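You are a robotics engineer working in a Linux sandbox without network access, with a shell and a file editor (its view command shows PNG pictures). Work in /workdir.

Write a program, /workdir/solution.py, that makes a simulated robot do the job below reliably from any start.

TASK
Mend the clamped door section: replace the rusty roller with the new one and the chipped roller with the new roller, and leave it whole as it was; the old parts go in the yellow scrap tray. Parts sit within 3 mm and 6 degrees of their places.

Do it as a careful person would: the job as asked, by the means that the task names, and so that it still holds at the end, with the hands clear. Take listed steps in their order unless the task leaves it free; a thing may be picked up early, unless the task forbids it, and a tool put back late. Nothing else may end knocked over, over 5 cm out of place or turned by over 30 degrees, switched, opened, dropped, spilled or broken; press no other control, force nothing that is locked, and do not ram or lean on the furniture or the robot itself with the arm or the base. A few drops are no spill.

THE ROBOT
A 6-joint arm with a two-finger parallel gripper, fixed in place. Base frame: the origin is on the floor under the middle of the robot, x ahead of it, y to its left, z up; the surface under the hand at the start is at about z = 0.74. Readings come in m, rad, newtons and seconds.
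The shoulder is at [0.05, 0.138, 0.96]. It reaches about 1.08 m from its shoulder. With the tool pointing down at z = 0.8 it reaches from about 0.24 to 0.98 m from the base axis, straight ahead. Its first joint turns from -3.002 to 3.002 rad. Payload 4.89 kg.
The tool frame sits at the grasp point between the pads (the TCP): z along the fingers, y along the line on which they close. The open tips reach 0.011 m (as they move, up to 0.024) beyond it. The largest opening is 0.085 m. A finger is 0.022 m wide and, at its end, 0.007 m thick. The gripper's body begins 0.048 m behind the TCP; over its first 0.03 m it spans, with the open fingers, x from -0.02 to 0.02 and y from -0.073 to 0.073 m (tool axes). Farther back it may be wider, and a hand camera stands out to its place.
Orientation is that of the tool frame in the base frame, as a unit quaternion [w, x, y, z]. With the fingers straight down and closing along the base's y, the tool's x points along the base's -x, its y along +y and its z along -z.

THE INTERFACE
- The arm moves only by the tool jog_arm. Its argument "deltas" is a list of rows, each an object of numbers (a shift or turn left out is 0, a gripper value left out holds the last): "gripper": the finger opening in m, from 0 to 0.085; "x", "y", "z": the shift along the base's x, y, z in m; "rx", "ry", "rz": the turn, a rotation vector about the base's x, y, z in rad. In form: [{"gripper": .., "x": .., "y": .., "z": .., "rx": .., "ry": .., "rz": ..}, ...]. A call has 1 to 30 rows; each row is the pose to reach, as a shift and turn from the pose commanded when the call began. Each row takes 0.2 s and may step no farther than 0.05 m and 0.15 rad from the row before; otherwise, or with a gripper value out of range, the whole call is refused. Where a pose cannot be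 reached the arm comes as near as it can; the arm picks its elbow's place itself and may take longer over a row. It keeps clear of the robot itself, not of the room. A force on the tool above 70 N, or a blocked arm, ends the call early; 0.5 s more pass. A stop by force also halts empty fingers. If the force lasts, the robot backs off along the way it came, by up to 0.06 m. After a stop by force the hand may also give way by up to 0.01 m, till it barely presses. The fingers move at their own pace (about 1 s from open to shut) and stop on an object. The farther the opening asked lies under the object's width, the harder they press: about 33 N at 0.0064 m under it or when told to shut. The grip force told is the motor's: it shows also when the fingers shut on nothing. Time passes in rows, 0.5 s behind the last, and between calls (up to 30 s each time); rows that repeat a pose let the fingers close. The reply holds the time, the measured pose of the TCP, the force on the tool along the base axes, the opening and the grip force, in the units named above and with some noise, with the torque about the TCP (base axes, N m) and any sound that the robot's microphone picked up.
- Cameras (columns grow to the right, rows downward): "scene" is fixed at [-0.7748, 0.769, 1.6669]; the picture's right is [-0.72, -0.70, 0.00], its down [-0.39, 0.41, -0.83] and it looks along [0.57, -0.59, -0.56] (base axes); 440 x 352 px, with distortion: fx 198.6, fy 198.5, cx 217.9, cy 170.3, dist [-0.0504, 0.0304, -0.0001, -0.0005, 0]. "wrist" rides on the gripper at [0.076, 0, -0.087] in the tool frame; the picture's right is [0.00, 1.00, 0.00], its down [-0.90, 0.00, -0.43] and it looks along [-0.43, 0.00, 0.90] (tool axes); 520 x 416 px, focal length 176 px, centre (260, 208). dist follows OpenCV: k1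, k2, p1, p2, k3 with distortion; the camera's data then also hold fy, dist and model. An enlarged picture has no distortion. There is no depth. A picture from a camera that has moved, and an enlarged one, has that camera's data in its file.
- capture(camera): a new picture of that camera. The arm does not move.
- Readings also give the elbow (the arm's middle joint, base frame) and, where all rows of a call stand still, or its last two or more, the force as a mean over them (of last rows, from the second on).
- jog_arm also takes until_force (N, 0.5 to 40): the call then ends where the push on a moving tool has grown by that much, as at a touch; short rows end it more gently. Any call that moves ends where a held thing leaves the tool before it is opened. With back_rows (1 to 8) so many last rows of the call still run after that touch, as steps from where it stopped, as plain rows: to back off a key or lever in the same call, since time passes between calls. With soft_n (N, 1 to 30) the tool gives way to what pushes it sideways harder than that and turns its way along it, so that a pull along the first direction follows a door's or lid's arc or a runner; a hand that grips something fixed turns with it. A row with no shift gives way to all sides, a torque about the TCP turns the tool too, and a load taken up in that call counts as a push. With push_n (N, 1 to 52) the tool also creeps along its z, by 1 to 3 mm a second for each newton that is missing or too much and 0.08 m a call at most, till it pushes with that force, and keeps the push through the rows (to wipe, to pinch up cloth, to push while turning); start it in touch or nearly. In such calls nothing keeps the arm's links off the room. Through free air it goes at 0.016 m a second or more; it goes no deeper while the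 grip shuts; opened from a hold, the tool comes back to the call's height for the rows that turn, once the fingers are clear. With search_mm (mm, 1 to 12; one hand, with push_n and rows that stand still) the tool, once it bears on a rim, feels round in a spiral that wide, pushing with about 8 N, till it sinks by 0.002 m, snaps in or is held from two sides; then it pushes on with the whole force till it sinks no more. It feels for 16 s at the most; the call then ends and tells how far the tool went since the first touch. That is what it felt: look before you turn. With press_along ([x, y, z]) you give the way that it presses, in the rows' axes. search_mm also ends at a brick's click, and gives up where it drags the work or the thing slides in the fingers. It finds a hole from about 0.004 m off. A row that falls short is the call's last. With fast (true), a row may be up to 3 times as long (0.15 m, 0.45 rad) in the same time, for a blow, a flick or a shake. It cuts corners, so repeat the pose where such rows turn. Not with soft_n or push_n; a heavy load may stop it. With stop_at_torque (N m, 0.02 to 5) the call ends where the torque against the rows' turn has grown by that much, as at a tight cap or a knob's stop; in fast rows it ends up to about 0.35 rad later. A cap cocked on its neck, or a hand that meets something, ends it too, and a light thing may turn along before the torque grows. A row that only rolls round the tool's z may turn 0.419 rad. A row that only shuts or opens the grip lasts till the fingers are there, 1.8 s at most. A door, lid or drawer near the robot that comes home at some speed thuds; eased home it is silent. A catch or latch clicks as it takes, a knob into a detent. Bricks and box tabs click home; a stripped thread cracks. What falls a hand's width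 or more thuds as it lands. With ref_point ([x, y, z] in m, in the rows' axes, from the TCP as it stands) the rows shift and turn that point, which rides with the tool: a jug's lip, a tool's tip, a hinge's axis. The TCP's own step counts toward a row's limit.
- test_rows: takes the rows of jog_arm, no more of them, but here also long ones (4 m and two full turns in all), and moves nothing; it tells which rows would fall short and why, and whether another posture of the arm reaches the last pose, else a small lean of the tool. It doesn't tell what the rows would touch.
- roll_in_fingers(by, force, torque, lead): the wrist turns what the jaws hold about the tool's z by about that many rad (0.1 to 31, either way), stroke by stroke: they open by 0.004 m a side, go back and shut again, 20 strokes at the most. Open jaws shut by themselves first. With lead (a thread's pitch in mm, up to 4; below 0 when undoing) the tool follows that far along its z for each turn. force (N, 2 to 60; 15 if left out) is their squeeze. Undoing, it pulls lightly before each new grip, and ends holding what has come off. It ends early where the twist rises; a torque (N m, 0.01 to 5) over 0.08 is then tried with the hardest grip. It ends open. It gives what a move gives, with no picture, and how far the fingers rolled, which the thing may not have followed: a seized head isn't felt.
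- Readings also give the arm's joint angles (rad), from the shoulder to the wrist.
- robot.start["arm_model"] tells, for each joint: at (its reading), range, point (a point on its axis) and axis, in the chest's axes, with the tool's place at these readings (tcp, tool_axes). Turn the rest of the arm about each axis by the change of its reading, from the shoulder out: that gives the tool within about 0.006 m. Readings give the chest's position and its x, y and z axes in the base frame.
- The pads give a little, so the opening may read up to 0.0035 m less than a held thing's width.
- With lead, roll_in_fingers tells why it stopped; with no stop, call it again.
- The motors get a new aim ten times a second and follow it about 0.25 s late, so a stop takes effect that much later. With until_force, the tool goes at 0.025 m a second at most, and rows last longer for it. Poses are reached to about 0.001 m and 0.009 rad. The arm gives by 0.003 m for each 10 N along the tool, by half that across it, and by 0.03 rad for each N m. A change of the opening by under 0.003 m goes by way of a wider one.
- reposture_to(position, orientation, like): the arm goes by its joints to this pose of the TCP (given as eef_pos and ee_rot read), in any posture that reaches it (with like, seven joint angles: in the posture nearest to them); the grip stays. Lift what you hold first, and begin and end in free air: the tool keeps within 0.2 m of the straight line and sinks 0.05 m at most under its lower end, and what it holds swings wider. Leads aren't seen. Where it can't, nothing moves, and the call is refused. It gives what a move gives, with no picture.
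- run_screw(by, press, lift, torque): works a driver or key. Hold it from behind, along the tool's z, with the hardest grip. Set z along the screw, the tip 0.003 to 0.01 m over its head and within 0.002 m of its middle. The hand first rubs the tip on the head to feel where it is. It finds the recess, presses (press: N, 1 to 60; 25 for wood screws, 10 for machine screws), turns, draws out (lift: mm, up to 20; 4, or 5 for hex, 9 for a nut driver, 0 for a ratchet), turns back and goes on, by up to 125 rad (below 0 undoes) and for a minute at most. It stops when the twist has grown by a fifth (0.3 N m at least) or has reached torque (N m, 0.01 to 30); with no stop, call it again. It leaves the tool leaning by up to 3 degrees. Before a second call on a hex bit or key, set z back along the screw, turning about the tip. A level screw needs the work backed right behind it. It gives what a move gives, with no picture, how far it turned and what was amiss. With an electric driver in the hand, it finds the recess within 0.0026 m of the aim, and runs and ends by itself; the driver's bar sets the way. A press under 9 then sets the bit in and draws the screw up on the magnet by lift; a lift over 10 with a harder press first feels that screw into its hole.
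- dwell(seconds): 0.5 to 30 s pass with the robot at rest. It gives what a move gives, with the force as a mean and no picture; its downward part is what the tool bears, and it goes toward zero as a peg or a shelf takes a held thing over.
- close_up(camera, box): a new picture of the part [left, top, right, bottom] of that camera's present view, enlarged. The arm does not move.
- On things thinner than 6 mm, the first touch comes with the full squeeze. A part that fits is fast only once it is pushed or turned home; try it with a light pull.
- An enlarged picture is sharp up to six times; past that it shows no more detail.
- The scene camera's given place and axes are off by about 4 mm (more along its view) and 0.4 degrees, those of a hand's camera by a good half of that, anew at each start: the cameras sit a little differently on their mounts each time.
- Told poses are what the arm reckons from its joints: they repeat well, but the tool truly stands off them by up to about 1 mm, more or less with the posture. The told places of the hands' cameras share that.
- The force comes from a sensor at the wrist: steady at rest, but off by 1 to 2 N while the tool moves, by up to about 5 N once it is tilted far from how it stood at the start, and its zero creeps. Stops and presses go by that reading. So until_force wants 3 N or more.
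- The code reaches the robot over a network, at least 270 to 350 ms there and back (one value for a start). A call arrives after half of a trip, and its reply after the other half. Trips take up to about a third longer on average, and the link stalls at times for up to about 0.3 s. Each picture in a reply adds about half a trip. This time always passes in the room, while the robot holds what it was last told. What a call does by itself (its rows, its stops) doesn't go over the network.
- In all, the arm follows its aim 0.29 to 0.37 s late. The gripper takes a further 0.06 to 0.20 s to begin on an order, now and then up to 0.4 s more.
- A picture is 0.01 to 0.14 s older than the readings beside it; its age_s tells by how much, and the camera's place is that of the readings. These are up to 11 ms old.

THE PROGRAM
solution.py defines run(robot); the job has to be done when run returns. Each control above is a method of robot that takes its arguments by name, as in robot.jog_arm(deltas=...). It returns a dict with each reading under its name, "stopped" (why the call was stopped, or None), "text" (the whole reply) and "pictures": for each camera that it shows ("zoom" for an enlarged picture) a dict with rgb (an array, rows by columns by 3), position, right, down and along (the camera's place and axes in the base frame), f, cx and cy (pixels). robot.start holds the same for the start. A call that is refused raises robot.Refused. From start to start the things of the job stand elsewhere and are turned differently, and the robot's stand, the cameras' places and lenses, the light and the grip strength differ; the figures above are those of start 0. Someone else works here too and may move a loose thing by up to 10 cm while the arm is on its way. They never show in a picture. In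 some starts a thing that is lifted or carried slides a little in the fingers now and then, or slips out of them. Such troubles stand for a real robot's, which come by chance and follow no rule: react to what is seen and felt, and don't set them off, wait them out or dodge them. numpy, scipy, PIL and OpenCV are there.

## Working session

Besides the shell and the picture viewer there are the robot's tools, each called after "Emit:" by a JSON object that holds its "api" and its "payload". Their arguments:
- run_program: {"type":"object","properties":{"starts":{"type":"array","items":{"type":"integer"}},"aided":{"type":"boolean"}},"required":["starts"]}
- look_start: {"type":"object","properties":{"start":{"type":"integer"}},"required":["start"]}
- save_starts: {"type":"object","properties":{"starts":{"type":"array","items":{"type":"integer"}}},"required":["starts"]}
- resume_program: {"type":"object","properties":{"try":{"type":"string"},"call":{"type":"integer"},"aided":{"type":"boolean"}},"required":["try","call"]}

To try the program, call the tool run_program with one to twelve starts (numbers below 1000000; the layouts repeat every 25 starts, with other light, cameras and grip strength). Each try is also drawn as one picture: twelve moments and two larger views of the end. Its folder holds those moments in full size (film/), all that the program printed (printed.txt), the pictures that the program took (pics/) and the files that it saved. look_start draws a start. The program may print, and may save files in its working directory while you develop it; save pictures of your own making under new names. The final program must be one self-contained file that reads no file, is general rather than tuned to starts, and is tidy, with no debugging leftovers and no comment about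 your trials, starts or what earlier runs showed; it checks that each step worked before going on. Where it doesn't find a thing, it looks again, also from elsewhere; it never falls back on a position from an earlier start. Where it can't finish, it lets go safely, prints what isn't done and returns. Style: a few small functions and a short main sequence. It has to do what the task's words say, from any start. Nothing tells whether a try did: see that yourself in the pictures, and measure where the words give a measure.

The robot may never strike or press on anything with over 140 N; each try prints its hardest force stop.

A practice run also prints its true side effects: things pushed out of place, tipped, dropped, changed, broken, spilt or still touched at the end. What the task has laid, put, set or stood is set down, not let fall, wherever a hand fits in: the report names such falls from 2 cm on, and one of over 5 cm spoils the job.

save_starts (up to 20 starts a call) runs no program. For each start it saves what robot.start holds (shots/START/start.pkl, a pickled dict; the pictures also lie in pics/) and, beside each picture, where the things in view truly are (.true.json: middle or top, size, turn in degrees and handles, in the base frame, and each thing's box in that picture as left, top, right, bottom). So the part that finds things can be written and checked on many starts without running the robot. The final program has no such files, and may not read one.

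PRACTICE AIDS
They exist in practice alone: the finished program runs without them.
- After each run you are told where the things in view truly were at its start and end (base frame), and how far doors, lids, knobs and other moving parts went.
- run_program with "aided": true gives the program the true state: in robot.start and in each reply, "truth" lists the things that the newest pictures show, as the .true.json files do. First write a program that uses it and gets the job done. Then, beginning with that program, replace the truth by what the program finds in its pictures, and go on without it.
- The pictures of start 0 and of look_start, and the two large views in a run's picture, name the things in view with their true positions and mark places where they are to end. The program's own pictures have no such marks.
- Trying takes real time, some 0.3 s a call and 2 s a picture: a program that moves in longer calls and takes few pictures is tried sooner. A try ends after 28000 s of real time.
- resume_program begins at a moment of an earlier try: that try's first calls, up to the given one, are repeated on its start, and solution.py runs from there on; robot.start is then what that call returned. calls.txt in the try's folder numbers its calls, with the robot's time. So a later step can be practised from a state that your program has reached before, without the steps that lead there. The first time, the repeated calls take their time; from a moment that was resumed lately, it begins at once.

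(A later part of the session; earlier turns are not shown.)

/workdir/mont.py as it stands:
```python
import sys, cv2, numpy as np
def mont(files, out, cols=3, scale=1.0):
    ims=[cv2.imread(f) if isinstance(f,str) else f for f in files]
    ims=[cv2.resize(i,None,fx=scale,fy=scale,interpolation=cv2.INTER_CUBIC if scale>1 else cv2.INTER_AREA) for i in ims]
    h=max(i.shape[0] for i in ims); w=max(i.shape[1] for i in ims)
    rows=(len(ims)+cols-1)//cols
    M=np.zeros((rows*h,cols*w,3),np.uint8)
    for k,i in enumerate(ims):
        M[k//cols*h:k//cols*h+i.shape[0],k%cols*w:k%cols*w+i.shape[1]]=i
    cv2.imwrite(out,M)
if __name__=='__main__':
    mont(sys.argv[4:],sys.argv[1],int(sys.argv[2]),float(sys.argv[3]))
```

```bash
cd /workdir; python3 - <<'E'
import json,pickle
for i in range(5,25):
    d=pickle.load(open(f'/workdir/shots/{i}/start.pkl','rb'))
    print(i,d['eef_pos'],d['ee_rot'],d['joint angles'][0], d['pictures']['scene']['position'])
    seen=[]
    for c in ('scene','wrist'):
      for t in json.load(open(f'/workdir/shots/{i}/pics/000_{c}.true.json'))['things']:
        t.pop('box',None)
        if t in seen: continue
        seen.append(t)
        if 'size' not in t: print('   ',t); continue
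        print('   ',t['name'],t.get('centre',t.get('top')),t.get('yaw'), '' if t['size'] in ([0.052, 0.045, 0.019],[0.38, 0.024, 0.014],[0.12, 0.16]) else t['size'])
E
```

```text
5 [0.4072, 0.4303, 1.0024] [-0.001, 0.001, 1.0, 0.0] 0.646 [-1.7429  0.3472  1.3439]
    new roller [0.375, 0.719, 0.749] -152.0 
    new roller [0.495, 0.712, 0.749] 150.0 
    cover strip [0.605, 0.435, 0.799] -45.0 
    rusty roller [0.48, 0.544, 0.777] -45.0 
    chipped roller [0.714, 0.311, 0.777] -45.0 
    yellow scrap tray [0.899, 0.233, 0.744] -6.0 
    {'name': 'rusty roller wheel', 'centre': [0.471, 0.535, 0.777], 'moves': 'turns', 'axis': [0.0, 0.0, 1.0], 'pivot': [0.471, 0.535, 0.777], 'now': 0.0, 'shut_open': [0.0, 360.0]}
    {'name': 'chipped roller wheel', 'centre': [0.704, 0.301, 0.777], 'moves': 'turns', 'axis': [0.0, 0.0, 1.0], 'pivot': [0.704, 0.301, 0.777], 'now': 0.0, 'shut_open': [0.0, 360.0]}
    leaflet [0.747, 0.577, 0.875] -36.0 [0.42, 0.183, 0.27]
    end block [0.29, 0.779, 0.752] -42.0 [0.03, 0.04, 0.023]
6 [0.5482, 0.1155, 1.0969] [0.0, -0.001, 1.0, 0.0] -0.038 [-0.3996  0.5212  2.1971]
    new roller [0.382, 0.431, 0.749] 9.0 
    new roller [0.676, 0.607, 0.749] 110.0 
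    cover strip [0.604, 0.506, 0.799] -45.0 
    rusty roller [0.48, 0.615, 0.777] -45.0 
    chipped roller [0.714, 0.382, 0.777] -45.0 
    yellow scrap tray [0.864, 0.315, 0.744] -45.0 
    {'name': 'chipped roller wheel', 'centre': [0.704, 0.372, 0.777], 'moves': 'turns', 'axis': [0.0, 0.0, 1.0], 'pivot': [0.704, 0.372, 0.777], 'now': 0.0, 'shut_open': [0.0, 360.0]}
7 [0.4109, 0.2336, 1.0815] [0.0, 0.0, 1.0, 0.0] 0.264 [-0.5889  0.7591  2.2915]
    new roller [0.637, 0.699, 0.749] 26.0 
    new roller [0.573, 0.448, 0.749] -21.0 
    cover strip [0.746, 0.435, 0.799] -45.0 
    rusty roller [0.622, 0.544, 0.777] -45.0 
    chipped roller [0.855, 0.311, 0.777] -45.0 
    yellow scrap tray [0.964, 0.204, 0.744] -54.0 
    {'name': 'new roller wheel', 'centre': [0.568, 0.436, 0.749], 'moves': 'turns', 'axis': [0.0, 0.0, 1.0], 'pivot': [0.568, 0.436, 0.749], 'now': 0.0, 'shut_open': [0.0, 360.0]}
8 [0.477, 0.2646, 1.0948] [0.001, 0.001, 1.0, 0.0] 0.291 [ 1.1585 -0.7812  2.0157]
    new roller [0.665, 0.73, 0.749] 86.0 
    new roller [0.479, 0.479, 0.749] -166.0 
    cover strip [0.675, 0.506, 0.799] -45.0 
    rusty roller [0.551, 0.615, 0.777] -45.0 
    chipped roller [0.785, 0.381, 0.777] -45.0 
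    yellow scrap tray [0.998, 0.353, 0.744] -34.0 
    {'name': 'chipped roller wheel', 'centre': [0.775, 0.372, 0.777], 'moves': 'turns', 'axis': [0.0, 0.0, 1.0], 'pivot': [0.775, 0.372, 0.777], 'now': 0.0, 'shut_open': [0.0, 360.0]}
9 [0.165, 0.508, 1.0276] [0.0, 0.0, 1.0, 0.0] 1.105 [ 0.7872 -0.6391  2.1631]
    new roller [0.4, 0.931, 0.749] -40.0 
    new roller [0.484, 0.788, 0.749] 47.0 
    cover strip [0.605, 0.576, 0.799] -45.0 
    rusty roller [0.48, 0.686, 0.777] -45.0 
    yellow scrap tray [0.849, 0.288, 0.744] -65.0 
    {'name': 'rusty roller wheel', 'centre': [0.471, 0.676, 0.777], 'moves': 'turns', 'axis': [0.0, 0.0, 1.0], 'pivot': [0.471, 0.676, 0.777], 'now': 0.0, 'shut_open': [0.0, 360.0]}
10 [0.538, 0.1572, 1.0037] [0.0, 0.0, 1.0, 0.002] 0.045 [-0.9121  1.1436  1.9788]
    new roller [0.457, 0.899, 0.749] -75.0 
    new roller [0.556, 0.735, 0.749] 123.0 
    cover strip [0.604, 0.577, 0.799] -45.0 
    chipped roller [0.714, 0.452, 0.777] -45.0 
    yellow scrap tray [0.848, 0.319, 0.744] -40.0 
    {'name': 'chipped roller wheel', 'centre': [0.704, 0.443, 0.777], 'moves': 'turns', 'axis': [0.0, 0.0, 1.0], 'pivot': [0.704, 0.443, 0.777], 'now': 0.0, 'shut_open': [0.0, 360.0]}
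    yellow scrap tray [0.848, 0.319, 0.755] -40.0 [0.13, 0.17, 0.03]
11 [0.6172, 0.0475, 1.047] [0.001, 0.002, 1.0, 0.0] -0.157 [-0.4005 -1.6416  1.971 ]
    new roller [0.716, -0.117, 0.749] 15.0 
    new roller [0.823, -0.049, 0.749] 77.0 
    cover strip [0.585, -0.32, 0.799] -90.0 
    rusty roller [0.574, -0.155, 0.777] -90.0 
    yellow scrap tray [0.515, -0.673, 0.744] -115.0 
    end block [0.606, 0.145, 0.752] -87.0 [0.03, 0.04, 0.023]
    axle cap [0.665, 0.18, 0.747] -90.0 [0.015, 0.015, 0.013]
    grease tub [0.82, 0.09, 0.775] -78.0 [0.078, 0.078, 0.07]
    spacer ring [0.598, 0.205, 0.744] -90.0 [0.02, 0.02, 0.008]
    {'name': 'rusty roller wheel', 'centre': [0.561, -0.155, 0.777], 'moves': 'turns', 'axis': [0.0, 0.0, 1.0], 'pivot': [0.561, -0.155, 0.777], 'now': 0.0, 'shut_open': [0.0, 360.0]}
    knurled nut [0.674, 0.238, 0.746] -90.0 [0.024, 0.024, 0.012]
    side plate [0.526, 0.255, 0.751] -90.0 [0.176, 0.044, 0.003]
    grooved wheel [0.608, 0.27, 0.746] -90.0 [0.044, 0.044, 0.012]
    plate rest [0.526, 0.255, 0.745] -90.0 [0.11, 0.056, 0.01]
    sweeper brush [0.67, 0.31, 0.751] -94.0 [0.02, 0.022, 0.022]
    flanged bush [0.598, 0.335, 0.747] -90.0 [0.02, 0.02, 0.014]
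12 [0.3388, 0.4908, 1.0715] [0.0, 0.0, 1.0, 0.0] 0.815 [ 0.6864 -0.9762  2.1343]
    new roller [0.586, 0.736, 0.749] -12.0 
    new roller [0.478, 0.523, 0.749] -8.0 
    cover strip [0.64, 0.541, 0.799] -45.0 
    rusty roller [0.516, 0.65, 0.777] -45.0 
    chipped roller [0.749, 0.417, 0.777] -45.0 
    yellow scrap tray [0.862, 0.33, 0.744] -41.0 
    {'name': 'new roller wheel', 'centre': [0.476, 0.51, 0.749], 'moves': 'turns', 'axis': [0.0, 0.0, 1.0], 'pivot': [0.476, 0.51, 0.749], 'now': 0.0, 'shut_open': [0.0, 360.0]}
    {'name': 'rusty roller wheel', 'centre': [0.506, 0.641, 0.777], 'moves': 'turns', 'axis': [0.0, 0.0, 1.0], 'pivot': [0.506, 0.641, 0.777], 'now': 0.0, 'shut_open': [0.0, 360.0]}
13 [0.5595, -0.0343, 1.1022] [-0.001, 0.0, 1.0, 0.0] -0.339 [-0.9264  0.5998  1.8572]
    new roller [0.438, 0.792, 0.749] -75.0 
    new roller [0.379, 0.466, 0.749] -32.0 
    cover strip [0.605, 0.435, 0.799] -45.0 
    rusty roller [0.48, 0.544, 0.777] -45.0 
    chipped roller [0.714, 0.311, 0.777] -45.0 
    yellow scrap tray [0.881, 0.251, 0.744] -43.0 
14 [0.5571, 0.0192, 1.0315] [-0.001, -0.001, 1.0, 0.0] -0.234 [-0.3389  0.6208  2.1014]
    new roller [0.599, 0.579, 0.749] 161.0 
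    new roller [0.552, 0.696, 0.749] -127.0 
    cover strip [0.64, 0.4, 0.799] -45.0 
    rusty roller [0.516, 0.509, 0.777] -45.0 
    chipped roller [0.749, 0.276, 0.777] -45.0 
    yellow scrap tray [0.787, 0.105, 0.744] -48.0 
    yellow scrap tray [0.787, 0.105, 0.755] -48.0 [0.13, 0.17, 0.03]
    {'name': 'chipped roller wheel', 'centre': [0.74, 0.266, 0.777], 'moves': 'turns', 'axis': [0.0, 0.0, 1.0], 'pivot': [0.74, 0.266, 0.777], 'now': 0.0, 'shut_open': [0.0, 360.0]}
15 [0.3163, 0.5301, 1.0742] [0.0, 0.0, 1.0, 0.0] 0.892 [ 1.601  -1.5841  2.0125]
    new roller [0.481, 0.797, 0.749] 109.0 
    new roller [0.633, 0.682, 0.749] -164.0 
    cover strip [0.711, 0.47, 0.799] -45.0 
    rusty roller [0.587, 0.579, 0.777] -45.0 
    chipped roller [0.82, 0.346, 0.777] -45.0 
    yellow scrap tray [0.89, 0.162, 0.744] -33.0 
    {'name': 'rusty roller wheel', 'centre': [0.577, 0.57, 0.777], 'moves': 'turns', 'axis': [0.0, 0.0, 1.0], 'pivot': [0.577, 0.57, 0.777], 'now': 0.0, 'shut_open': [0.0, 360.0]}
    end block [0.396, 0.814, 0.752] -42.0 [0.03, 0.04, 0.023]
    side plate [0.262, 0.835, 0.751] -45.0 [0.176, 0.044, 0.003]
16 [0.2488, 0.5201, 1.0839] [0.001, -0.001, 1.0, 0.0] 0.977 [ 0.7131 -2.0317  2.236 ]
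    new roller [0.322, 0.693, 0.749] -110.0 
    new roller [0.501, 0.688, 0.749] -91.0 
    cover strip [0.569, 0.4, 0.799] -45.0 
    rusty roller [0.445, 0.509, 0.777] -45.0 
    yellow scrap tray [0.889, 0.198, 0.744] -25.0 
    {'name': 'rusty roller wheel', 'centre': [0.436, 0.499, 0.777], 'moves': 'turns', 'axis': [0.0, 0.0, 1.0], 'pivot': [0.436, 0.499, 0.777], 'now': 0.0, 'shut_open': [0.0, 360.0]}
    {'name': 'new roller wheel', 'centre': [0.31, 0.698, 0.749], 'moves': 'turns', 'axis': [0.0, 0.0, 1.0], 'pivot': [0.31, 0.698, 0.749], 'now': 0.0, 'shut_open': [0.0, 360.0]}
    end block [0.255, 0.743, 0.752] -42.0 [0.03, 0.04, 0.023]
    spacer ring [0.207, 0.78, 0.744] -45.0 [0.02, 0.02, 0.008]
    side plate [0.121, 0.764, 0.751] -45.0 [0.176, 0.044, 0.003]
    plate rest [0.121, 0.764, 0.745] -45.0 [0.11, 0.056, 0.01]
    {'name': 'new roller wheel', 'centre': [0.488, 0.688, 0.749], 'moves': 'turns', 'axis': [0.0, 0.0, 1.0], 'pivot': [0.488, 0.688, 0.749], 'now': 0.0, 'shut_open': [0.0, 360.0]}
    axle cap [0.272, 0.81, 0.747] -45.0 [0.015, 0.015, 0.013]
17 [0.4366, 0.1954, 1.0794] [0.001, 0.0, 1.0, 0.0] 0.157 [-0.7155  0.7404  1.9786]
    new roller [0.425, 0.759, 0.749] 87.0 
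    new roller [0.306, 0.842, 0.749] 162.0 
    cover strip [0.534, 0.506, 0.799] -45.0 
    rusty roller [0.41, 0.615, 0.777] -45.0 
    chipped roller [0.643, 0.381, 0.777] -45.0 
    yellow scrap tray [0.804, 0.285, 0.744] -45.0 
    {'name': 'chipped roller wheel', 'centre': [0.634, 0.372, 0.777], 'moves': 'turns', 'axis': [0.0, 0.0, 1.0], 'pivot': [0.634, 0.372, 0.777], 'now': 0.0, 'shut_open': [0.0, 360.0]}
18 [0.1683, 0.5373, 1.1098] [0.0, 0.001, 1.0, 0.0] 1.126 [-0.7043  1.1723  1.1822]
    new roller [0.446, 0.776, 0.749] -88.0 
    new roller [0.58, 0.737, 0.749] -38.0 
    cover strip [0.64, 0.541, 0.799] -45.0 
    rusty roller [0.516, 0.65, 0.777] -45.0 
    chipped roller [0.749, 0.417, 0.777] -45.0 
    yellow scrap tray [0.943, 0.298, 0.744] -22.0 
19 [0.4076, 0.1628, 1.0766] [0.001, 0.0, 1.0, 0.001] 0.08 [-0.7005  0.2266  2.2052]
    new roller [0.374, 0.697, 0.749] 58.0 
    new roller [0.514, 0.606, 0.749] -53.0 
    cover strip [0.64, 0.4, 0.799] -45.0 
    rusty roller [0.516, 0.509, 0.777] -45.0 
    chipped roller [0.749, 0.275, 0.777] -45.0 
    yellow scrap tray [0.932, 0.291, 0.744] -52.0 
20 [0.0871, 0.5181, 1.0061] [0.0, 0.0, 1.0, 0.0] 1.257 [ 0.8573 -0.9235  2.0222]
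    new roller [0.45, 0.837, 0.749] 153.0 
    new roller [0.57, 0.725, 0.749] -123.0 
    cover strip [0.64, 0.541, 0.799] -45.0 
    rusty roller [0.516, 0.65, 0.777] -45.0 
    yellow scrap tray [0.924, 0.412, 0.744] -44.0 
21 [0.3335, 0.2976, 1.0371] [0.0, 0.0, 1.0, 0.0] 0.489 [ 0.8554 -1.3287  1.8105]
    new roller [0.473, 0.704, 0.749] -123.0 
    new roller [0.479, 0.275, 0.749] 134.0 
    cover strip [0.64, 0.4, 0.799] -45.0 
    rusty roller [0.516, 0.509, 0.777] -45.0 
    chipped roller [0.749, 0.275, 0.777] -45.0 
    yellow scrap tray [0.884, 0.137, 0.744] -63.0 
    {'name': 'rusty roller wheel', 'centre': [0.506, 0.499, 0.777], 'moves': 'turns', 'axis': [0.0, 0.0, 1.0], 'pivot': [0.506, 0.499, 0.777], 'now': 0.0, 'shut_open': [0.0, 360.0]}
22 [0.5593, 0.0396, 1.0496] [0.0, 0.0, 1.0, 0.0] -0.192 [-0.5842  0.7132  1.9723]
    new roller [0.497, 0.784, 0.749] -16.0 
    new roller [0.666, 0.7, 0.749] -161.0 
    cover strip [0.711, 0.47, 0.799] -45.0 
    rusty roller [0.587, 0.579, 0.777] -45.0 
    chipped roller [0.82, 0.346, 0.777] -45.0 
    yellow scrap tray [1.035, 0.303, 0.744] -77.0 
23 [0.3588, 0.2576, 1.0717] [0.0, 0.0, 1.0, 0.0] 0.365 [-1.0171  0.7287  2.091 ]
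    new roller [0.617, 0.733, 0.749] -151.0 
    new roller [0.534, 0.768, 0.749] 40.0 
    cover strip [0.675, 0.506, 0.799] -45.0 
    rusty roller [0.551, 0.615, 0.777] -45.0 
    chipped roller [0.785, 0.381, 0.777] -45.0 
    yellow scrap tray [0.953, 0.293, 0.744] -8.0 
24 [0.4609, 0.3905, 1.0996] [0.0, 0.0, 1.0, 0.001] 0.531 [ 0.8201 -0.9234  2.1472]
    new roller [0.649, 0.395, 0.749] 127.0 
    new roller [0.541, 0.74, 0.749] 162.0 
    cover strip [0.746, 0.506, 0.799] -45.0 
    rusty roller [0.622, 0.615, 0.777] -45.0 
    chipped roller [0.855, 0.381, 0.777] -45.0 
    yellow scrap tray [0.975, 0.272, 0.744] -38.0 
    {'name': 'rusty roller wheel', 'centre': [0.612, 0.605, 0.777], 'moves': 'turns', 'axis': [0.0, 0.0, 1.0], 'pivot': [0.612, 0.605, 0.777], 'now': 0.0, 'shut_open': [0.0, 360.0]}
```

```bash
cd /workdir; cat > lib0.py <<'E'
import numpy as np, cv2, pickle
from scipy.spatial.transform import Rotation as Rot

def quat_R(q):
    return Rot.from_quat([q[1], q[2], q[3], q[0]]).as_matrix()

def down_R(yaw, pitch=0.0):
    """Tool pointing down, camera looking towards the heading yaw; pitch>0 tips the fingers towards the heading."""
    R0 = np.diag([-1.0, 1.0, -1.0])
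    return Rot.from_euler('z', yaw).as_matrix() @ Rot.from_euler('y', -pitch).as_matrix() @ R0

class Arm:
    def __init__(s, robot):
        s.r = robot; s.last = robot.start
        s.p = np.array(robot.start['eef_pos']); s.R = quat_R(robot.start['ee_rot'])
    def go(s, p=None, R=None, grip=None, step=0.045, turn=0.13, hold=0, **kw):
        p = s.p if p is None else np.array(p, float); R = s.R if R is None else R
        while True:
            d = p - s.p; rv = Rot.from_matrix(R @ s.R.T).as_rotvec()
            n = max(1, int(np.ceil(max(np.linalg.norm(d) / step, np.linalg.norm(rv) / turn))))
            m = min(n, 30 - hold)
            rows = []
            for i in list(range(1, m + 1)) + [m] * hold:
                a = d * i / n; b = rv * i / n
                row = dict(x=a[0], y=a[1], z=a[2], rx=b[0], ry=b[1], rz=b[2])
                row = {k: float(v) for k, v in row.items()}
                if grip is not None: row['gripper'] = grip
                rows.append(row)
            s.last = s.r.jog_arm(deltas=rows, **kw)
            if s.last['stopped']:
                print('stopped:', s.last['stopped'])
                s.p = np.array(s.last['eef_pos']); s.R = quat_R(s.last['ee_rot'])
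                return s.last
            s.p = s.p + d * m / n; s.R = Rot.from_rotvec(rv * m / n).as_matrix() @ s.R
            if m == n: return s.last

def thing(rep, name):
    return [t for t in rep['truth'] if t['name'] == name]
E
cat > ex.py <<'E'
def run(robot):
    print(robot.start['truth'])
    a = Arm(robot)
    st = thing(robot.start, 'cover strip')[0]
    c = np.array(st['centre']); yaw = np.radians(st['yaw'])
    u = np.array([np.cos(yaw), np.sin(yaw), 0]); v = np.array([-u[1], u[0], 0]); z = np.array([0, 0, 1.])
    r = a.go(c - 0.15 * v + 0.22 * z, down_R(yaw + np.pi / 2, 0.6))
    print(r['text'], r['pictures'].keys())
    r = robot.capture(camera='wrist'); print(r['text'])
    robot.close_up(camera='wrist', box=[170, 80, 350, 224])
    r = a.go(c - 0.05 * v + 0.2 * z, down_R(yaw + np.pi / 2, 0.9))
    robot.capture(camera='wrist')
    robot.close_up(camera='wrist', box=[130, 60, 390, 268])
    r = a.go(c + 0.12 * z, down_R(yaw + np.pi / 2, 0))
    robot.capture(camera='wrist')
    robot.close_up(camera='wrist', box=[130, 60, 390, 268])
    r = a.go(c + 0.07 * z - 0.165 * u, down_R(yaw + np.pi / 2, 0))
    robot.capture(camera='wrist')
    r = robot.close_up(camera='wrist', box=[190, 100, 330, 212])
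    print(r['text'], r['truth'])
E
cat lib0.py ex.py > solution.py
```

```text
(no output)
```

Emit:
{"api": "run_program", "payload": {"starts": [0], "aided": true}}

```text
start 0: the program ran to its end; ended at 14 s after 12 calls; force stops 0; side effects: none; picture: runs/004_start0/film.png
truly, at the start (base frame, m): new roller middle [0.463, 0.593, 0.749], turned -2.0 degrees; new roller middle [0.496, 0.736, 0.749], turned 108.0 degrees; cover strip middle [0.675, 0.506, 0.799], turned -45.0 degrees; rusty roller middle [0.551, 0.615, 0.777], turned -45.0 degrees; yellow scrap tray top [0.966, 0.304, 0.744], turned -31.0 degrees
truly, at the end (base frame, m): new roller middle [0.463, 0.593, 0.749], turned -2.0 degrees; new roller middle [0.496, 0.736, 0.749], turned 108.0 degrees; cover strip middle [0.675, 0.506, 0.799], turned -45.0 degrees; rusty roller middle [0.551, 0.615, 0.777], turned -45.0 degrees; yellow scrap tray top [0.966, 0.304, 0.744], turned -31.0 degrees; rusty roller wheel middle [0.542, 0.605, 0.777], turned to 0.0 degrees (shut 0.0, open 360.0); new roller wheel middle [0.463, 0.58, 0.749], turned to 0.0 degrees (shut 0.0, open 360.0); new roller wheel middle [0.509, 0.74, 0.749], turned to 0.0 degrees (shut 0.0, open 360.0); leaflet middle [0.744, 0.737, 0.875], turned -46.0 degrees; end block middle [0.361, 0.849, 0.752], turned -42.0 degrees; grease tub middle [0.552, 0.962, 0.775], turned -33.0 degrees; axle cap middle [0.378, 0.916, 0.747], turned -45.0 degrees; knurled nut middle [0.344, 0.963, 0.746], turned -45.0 degrees; shim box middle [0.7, 1.011, 0.762], turned -50.0 degrees; side plate middle [0.227, 0.87, 0.751], turned -45.0 degrees; grooved wheel middle [0.274, 0.939, 0.746], turned -45.0 degrees
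truly, parts that move: rusty roller wheel turns from 0 (shut) to 360 (open) degrees: 0 at the start, 0 to 0 on the way, 0 at the end; new roller wheel turns from 0 (shut) to 360 (open) degrees: 0 at the start, 0 to 0 on the way, 0 at the end; chipped roller wheel turns from 0 (shut) to 360 (open) degrees: 0 at the start, 0 to 0 on the way, 0 at the end; new roller wheel turns from 0 (shut) to 360 (open) degrees: 0 at the start, 0 to 0 on the way, 0 at the end; new roller wheel turns from 0 (shut) to 360 (open) degrees: 0 at the start, 0 to 0 on the way, 0 at the end
[3.316, -2.618]
chest position: [0.0, -0.0002, 0.96]
chest axes: [[1.0, 0.0, 0.0], [0.0, 1.0, 0.0], [0.0, 0.0, 1.0]] dict_keys([])
taken
3.71 times; it has an f, cx and cy of its own [{'name': 'new roller', 'centre': [0.463, 0.593, 0.749], 'size': [0.052, 0.045, 0.019], 'yaw': -2.0, 'tilt': 0, 'foot_top_z': [0.74, 0.759]}, {'name': 'new roller', 'centre': [0.496, 0.736, 0.749], 'size': [0.052, 0.045, 0.019], 'yaw': 108.0, 'tilt': 0, 'foot_top_z': [0.74, 0.759]}, {'name': 'cover strip', 'centre': [0.675, 0.506, 0.799], 'size': [0.38, 0.024, 0.014], 'yaw': -45.0, 'tilt': 0, 'foot_top_z': [0.792, 0.806]}, {'name': 'rusty roller', 'centre': [0.551, 0.615, 0.777], 'size': [0.052, 0.045, 0.019], 'yaw': -45.0, 'tilt': 0, 'foot_top_z': [0.768, 0.787]}, {'name': 'yellow scrap tray', 'top': [0.966, 0.304, 0.744], 'size': [0.12, 0.16], 'yaw': -31.0}, {'name': 'rusty roller wheel', 'centre': [0.542, 0.605, 0.777], 'moves': 'turns', 'axis': [0.0, 0.0, 1.0], 'pivot': [0.542, 0.605, 0.777], 'now': 0.0, 'shut_open': [0.0, 360.0]}, {'name': 'new roller wheel', 'centre': [0.463, 0.58, 0.749], 'moves': 'turns', 'axis': [0.0, 0.0, 1.0], 'pivot': [0.463, 0.58, 0.749], 'now': 0.0, 'shut_open': [0.0, 360.0]}, {'name': 'new roller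 wheel', 'centre': [0.509, 0.74, 0.749], 'moves': 'turns', 'axis': [0.0, 0.0, 1.0], 'pivot': [0.509, 0.74, 0.749], 'now': 0.0, 'shut_open': [0.0, 360.0]}, {'name': 'leaflet', 'centre': [0.744, 0.737, 0.875], 'size': [0.42, 0.183, 0.27], 'yaw': -46.0, 'tilt': 0, 'foot_top_z': [0.74, 1.01]}, {'name': 'end block', 'centre': [0.361, 0.849, 0.752], 'size': [0.03, 0.04, 0.023], 'yaw': -42.0, 'tilt': 0, 'foot_top_z': [0.74, 0.763]}, {'name': 'grease tub', 'centre': [0.552, 0.962, 0.775], 'size': [0.078, 0.078, 0.07], 'yaw': -33.0, 'tilt': 0, 'foot_top_z': [0.74, 0.81]}, {'name': 'axle cap', 'centre': [0.378, 0.916, 0.747], 'size': [0.015, 0.015, 0.013], 'yaw': -45.0, 'tilt': 0, 'foot_top_z': [0.74, 0.753]}, {'name': 'knurled nut', 'centre': [0.344, 0.963, 0.746], 'size': [0.024, 0.024, 0.012], 'yaw': -45.0, 'tilt': 0, 'foot_top_z': [0.74, 0.752]}, {'name': 'shim box', 'centre': [0.7, 1.011, 0.762], 'size': [0.1, 0.07, 0.045], 'yaw': -50.0, 'tilt': 0, 'foot_top_z': [0.74, 0.785]}, {'name': 'side plate', 'centre': [0.227, 0.87, 0.751], 'size': [0.176, 0.044, 0.003], 'yaw': -45.0, 'tilt': 0, 'foot_top_z': [0.75, 0.753]}, {'name': 'grooved wheel', 'centre': [0.274, 0.939, 0.746], 'size': [0.044, 0.044, 0.012], 'yaw': -45.0, 'tilt': 0, 'foot_top_z': [0.74, 0.752]}]
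```

```bash
cd /workdir; ls runs/004_start0 runs/004_start0/pics; cat runs/004_start0/calls.txt; head -c 2500 runs/004_start0/printed.txt | tail -c 1500; python3 mont.py v/m.png 3 1.2 runs/004_start0/pics/*.png
```

```text
runs/004_start0:
calls.txt
film
film.png
pics
printed.txt
solution.py

runs/004_start0/pics:
000_scene.json
000_scene.png
000_wrist.json
000_wrist.png
002_wrist.json
002_wrist.png
003_zoom.json
003_zoom.png
006_wrist.json
006_wrist.png
007_zoom.json
007_zoom.png
009_wrist.json
009_wrist.png
010_zoom.json
010_zoom.png
013_wrist.json
013_wrist.png
014_zoom.json
014_zoom.png
1 2.4 s jog_arm
2 2.8 s capture
3 3.3 s close_up
4 5.1 s jog_arm
5 5.6 s capture
6 6.1 s close_up
7 8.7 s jog_arm
8 9.1 s capture
9 9.7 s close_up
10 12.5 s jog_arm
11 12.9 s capture
12 13.5 s close_up
hest position: [0.0, -0.0002, 0.96]
chest axes: [[1.0, 0.0, 0.0], [0.0, 1.0, 0.0], [0.0, 0.0, 1.0]] dict_keys([])
taken
3.71 times; it has an f, cx and cy of its own [{'name': 'new roller', 'centre': [0.463, 0.593, 0.749], 'size': [0.052, 0.045, 0.019], 'yaw': -2.0, 'tilt': 0, 'foot_top_z': [0.74, 0.759]}, {'name': 'new roller', 'centre': [0.496, 0.736, 0.749], 'size': [0.052, 0.045, 0.019], 'yaw': 108.0, 'tilt': 0, 'foot_top_z': [0.74, 0.759]}, {'name': 'cover strip', 'centre': [0.675, 0.506, 0.799], 'size': [0.38, 0.024, 0.014], 'yaw': -45.0, 'tilt': 0, 'foot_top_z': [0.792, 0.806]}, {'name': 'rusty roller', 'centre': [0.551, 0.615, 0.777], 'size': [0.052, 0.045, 0.019], 'yaw': -45.0, 'tilt': 0, 'foot_top_z': [0.768, 0.787]}, {'name': 'yellow scrap tray', 'top': [0.966, 0.304, 0.744], 'size': [0.12, 0.16], 'yaw': -31.0}, {'name': 'rusty roller wheel', 'centre': [0.542, 0.605, 0.777], 'moves': 'turns', 'axis': [0.0, 0.0, 1.0], 'pivot': [0.542, 0.605, 0.777], 'now': 0.0, 'shut_open':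 [0.0, 360.0]}, {'name': 'new roller wheel', 'centre': [0.463, 0.58, 0.749], 'moves': 'turns', 'axis': [0.0, 0.0, 1.0], 'pivot': [0.463, 0.58, 0.749], 'now': 0.0, 'shut_open': [0.0, 360.0]}, {'name': 'new roller wheel', 'centre': [0.509, 0.74, 0.749], 'moves': 'turns', 'axis': [0.0, 0.0, 1.0], 'pivot': [0.509, 0.74, 0.749], 'now': 0.0, 'shut_open': [0.0, 360.0]}, {'name': 'leaflet', 'centre': [0.744, 0.737, 0.875], 'size': [0.42, 0.183, 0.27], 'yaw': -46.0, 'tilt': 0, 'foot_top_z': [0.74, 1.01]}, 
```

View /workdir/v/m.png

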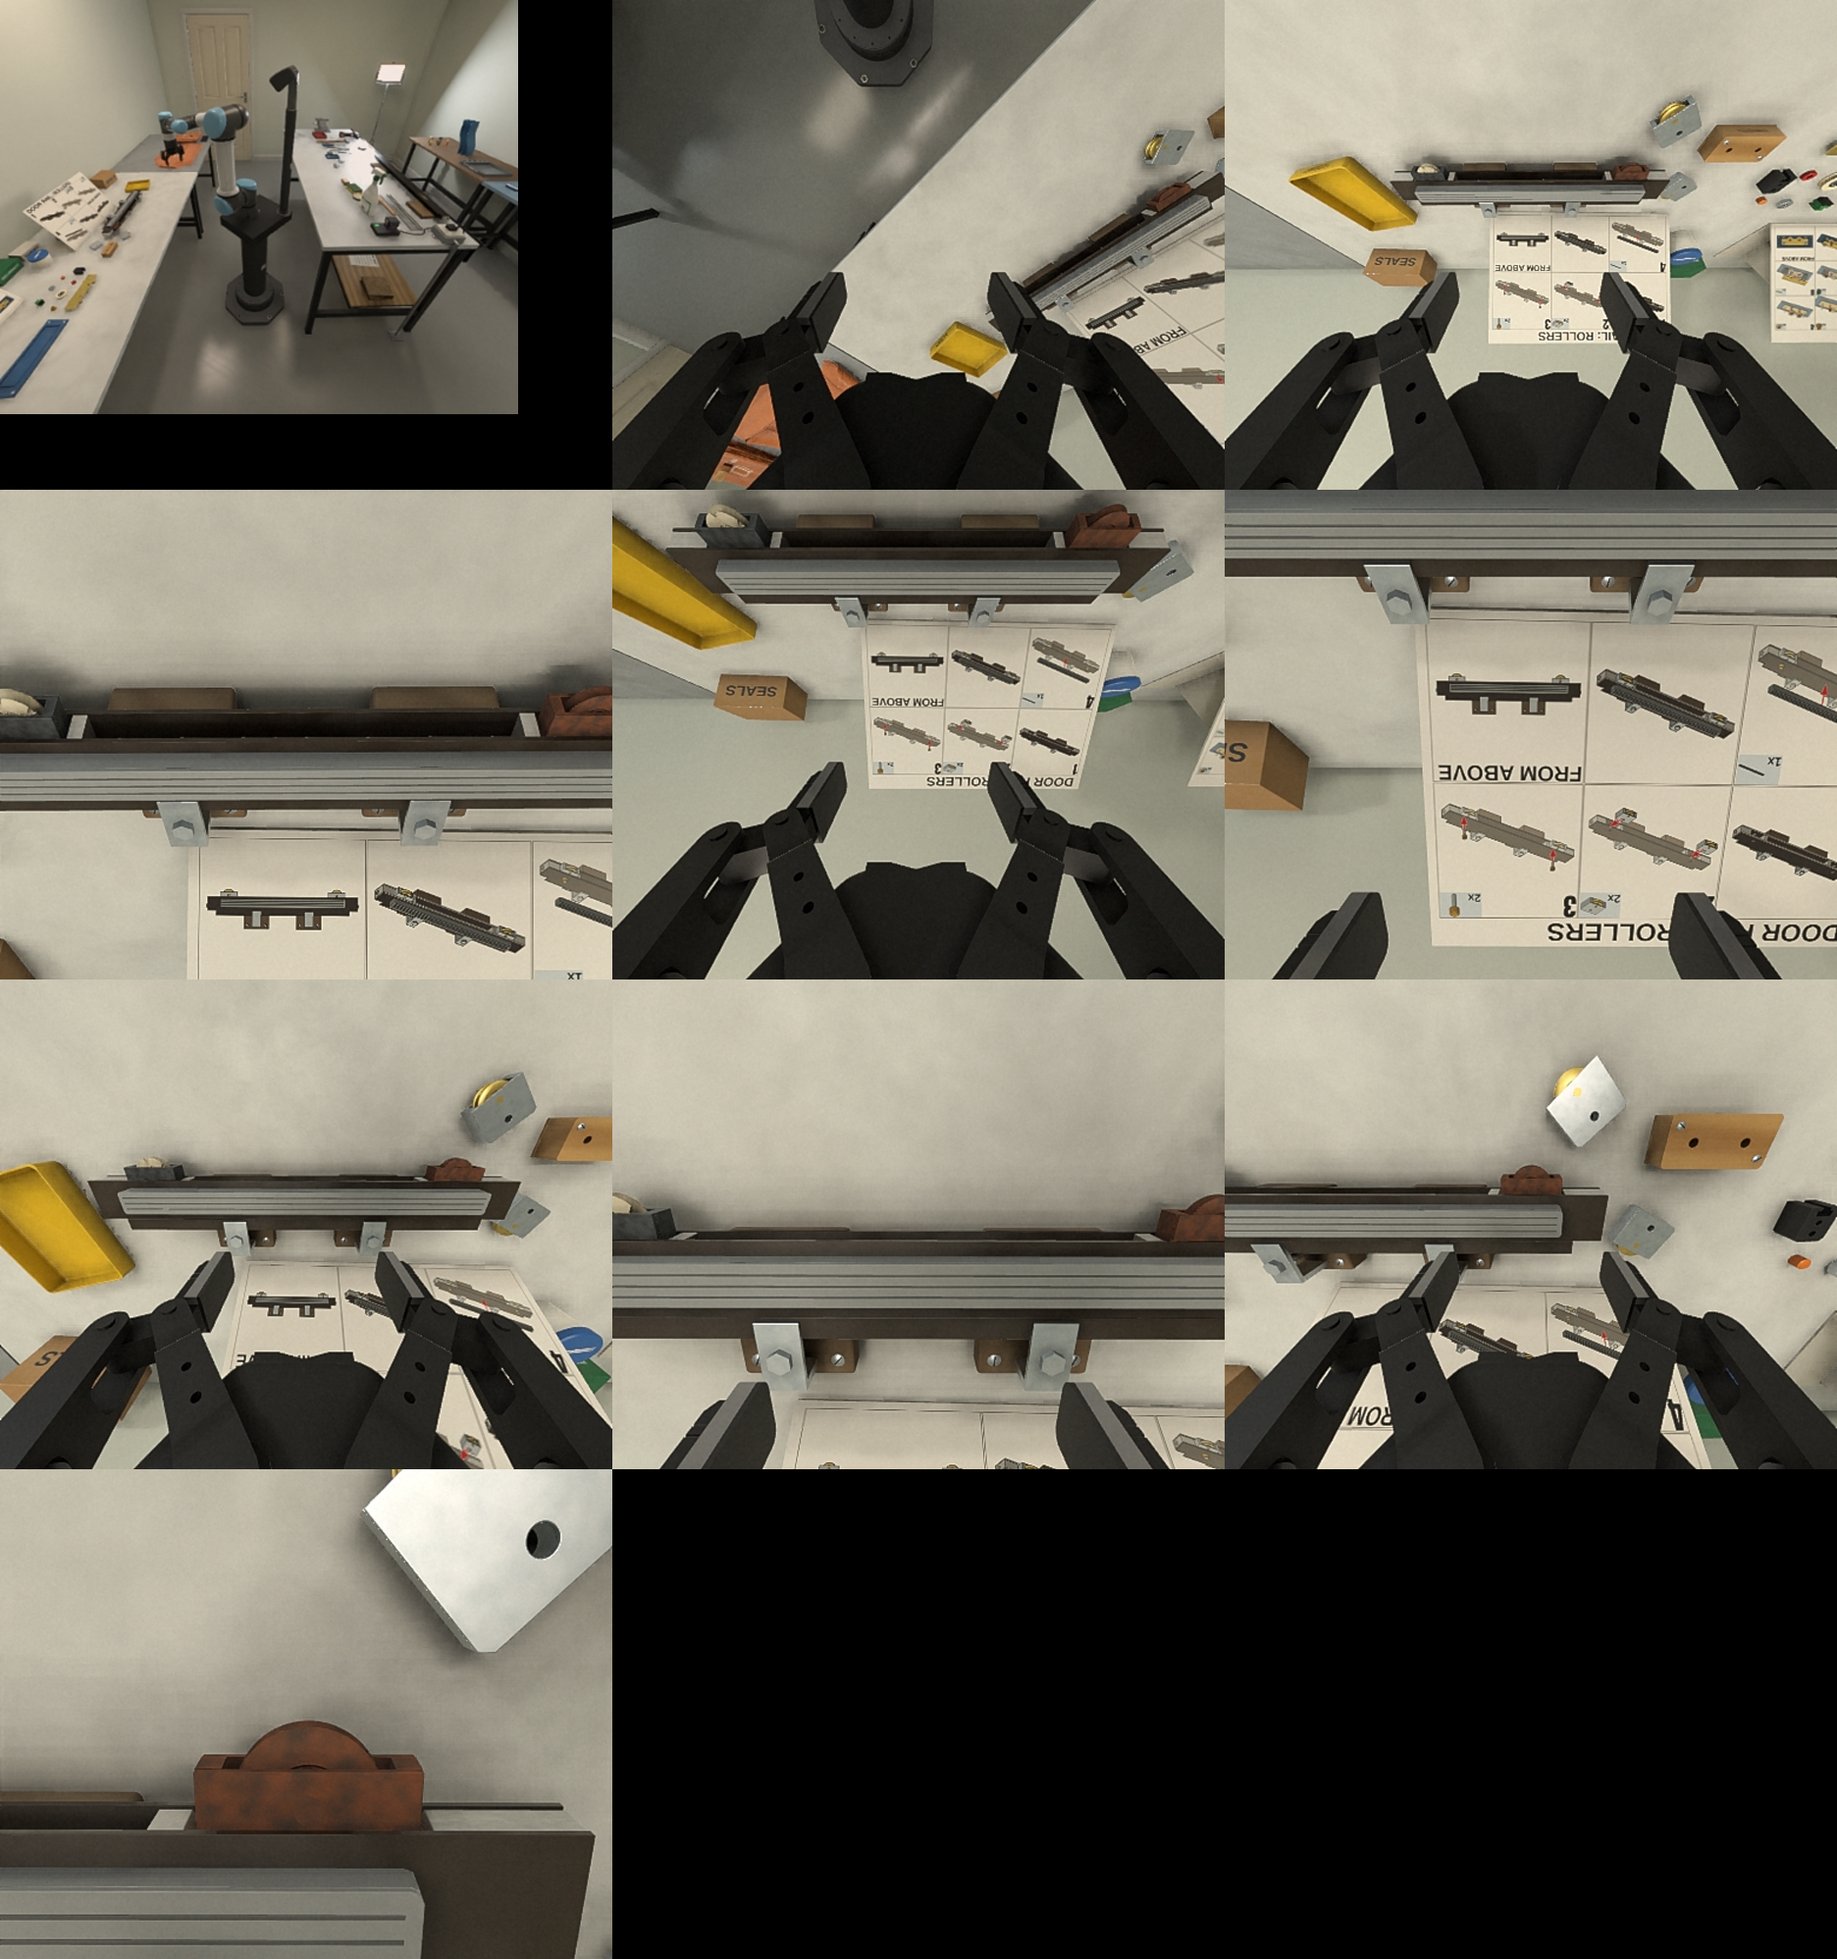

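```bash
cd /workdir; cat >> lib0.py <<'E'

def proj(pic, P):
    d = np.asarray(P, float) - pic['position']
    zz = d @ pic['along']
    return np.stack([pic['cx'] + pic['f'] * (d @ pic['right']) / zz, pic['cy'] + pic['f'] * (d @ pic['down']) / zz], -1)

def zoom_at(robot, pic, P, w):
    x, y = proj(pic, P); h = w * 0.8
    x = np.clip(x, w / 2, 520 - w / 2); y = np.clip(y, h / 2, 416 - h / 2)
    return robot.close_up(camera='wrist', box=[int(x - w / 2), int(y - h / 2), int(x + w / 2), int(y + h / 2)])
E
cat > ex.py <<'E'
def run(robot):
    a = Arm(robot)
    st = thing(robot.start, 'cover strip')[0]
    c = np.array(st['centre']); yaw = np.radians(st['yaw'])
    u = np.array([np.cos(yaw), np.sin(yaw), 0]); v = np.array([-u[1], u[0], 0]); z = np.array([0, 0, 1.])
    r = a.go(c - 0.05 * v + 0.2 * z, down_R(yaw + np.pi / 2, 0.6))
    r = a.go(c + 0.0 * v + 0.2 * z - 0.12 * u, down_R(yaw + np.pi / 2, 0.75))
    pic = robot.capture(camera='wrist')['pictures']['wrist']
    L = np.array([0.744, 0.737, 0.875])
    for du in (-0.135, 0, 0.135):
        for dd in (0.04, -0.075):
            zoom_at(robot, pic, L + du * u + dd * (z * 0.83 + v * 0.55), 88)
    r = a.go(c - 0.12 * v + 0.2 * z , down_R(yaw + np.pi / 2, 0.6))
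    r = a.go(c - 0.12 * v + 0.01 * z - 0.165 * u, down_R(yaw + np.pi / 2, 0.6))
    pic = robot.capture(camera='wrist')['pictures']['wrist']
    zoom_at(robot, pic, c - 0.165 * u - 0.02 * z, 100)
    r = a.go(c - 0.12 * v + 0.01 * z + 0.165 * u, down_R(yaw + np.pi / 2, 0.6))
    pic = robot.capture(camera='wrist')['pictures']['wrist']
    zoom_at(robot, pic, c + 0.165 * u - 0.02 * z, 100)
E
cat lib0.py ex.py > solution.py
```

```text
(no output)
```

Emit:
{"api": "run_program", "payload": {"starts": [0], "aided": true}}

```text
start 0: the program ran to its end; ended at 17 s after 16 calls; force stops 0; side effects: none; picture: runs/005_start0/film.png
truly, at the start (base frame, m): new roller middle [0.463, 0.593, 0.749], turned -2.0 degrees; new roller middle [0.496, 0.736, 0.749], turned 108.0 degrees; cover strip middle [0.675, 0.506, 0.799], turned -45.0 degrees; rusty roller middle [0.551, 0.615, 0.777], turned -45.0 degrees; yellow scrap tray top [0.966, 0.304, 0.744], turned -31.0 degrees
truly, at the end (base frame, m): new roller middle [0.463, 0.593, 0.749], turned -2.0 degrees; new roller middle [0.496, 0.736, 0.749], turned 108.0 degrees; cover strip middle [0.675, 0.506, 0.799], turned -45.0 degrees; rusty roller middle [0.551, 0.615, 0.777], turned -45.0 degrees; chipped roller middle [0.785, 0.381, 0.777], turned -45.0 degrees; yellow scrap tray top [0.966, 0.304, 0.744], turned -31.0 degrees; chipped roller wheel middle [0.775, 0.372, 0.777], turned to 0.0 degrees (shut 0.0, open 360.0); yellow scrap tray middle [0.966, 0.304, 0.755], turned -31.0 degrees; leaflet middle [0.744, 0.737, 0.875], turned -46.0 degrees
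truly, parts that move: rusty roller wheel turns from 0 (shut) to 360 (open) degrees: 0 at the start, 0 to 0 on the way, 0 at the end; new roller wheel turns from 0 (shut) to 360 (open) degrees: 0 at the start, 0 to 0 on the way, 0 at the end; chipped roller wheel turns from 0 (shut) to 360 (open) degrees: 0 at the start, 0 to 0 on the way, 0 at the end
```

```bash
cd /workdir; ls runs/005_start0/pics/*.png; python3 - <<'E'
import cv2,glob
from mont import mont
fs=sorted(glob.glob('runs/005_start0/pics/*zoom.png'))
mont([cv2.rotate(cv2.imread(fs[i]),cv2.ROTATE_180) for i in (0,2,4,1,3,5)],'v/m.png',3,1.2)
fs=sorted(glob.glob('runs/005_start0/pics/*.png'))
mont([cv2.rotate(cv2.imread(f),cv2.ROTATE_180) for f in fs[-4:]],'v/m2.png',2,1.4)
E
```

```text
runs/005_start0/pics/000_scene.png
runs/005_start0/pics/000_wrist.png
runs/005_start0/pics/003_wrist.png
runs/005_start0/pics/004_zoom.png
runs/005_start0/pics/006_zoom.png
runs/005_start0/pics/007_zoom.png
runs/005_start0/pics/008_zoom.png
runs/005_start0/pics/009_zoom.png
runs/005_start0/pics/010_zoom.png
runs/005_start0/pics/014_wrist.png
runs/005_start0/pics/015_zoom.png
runs/005_start0/pics/017_wrist.png
runs/005_start0/pics/018_zoom.png
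```

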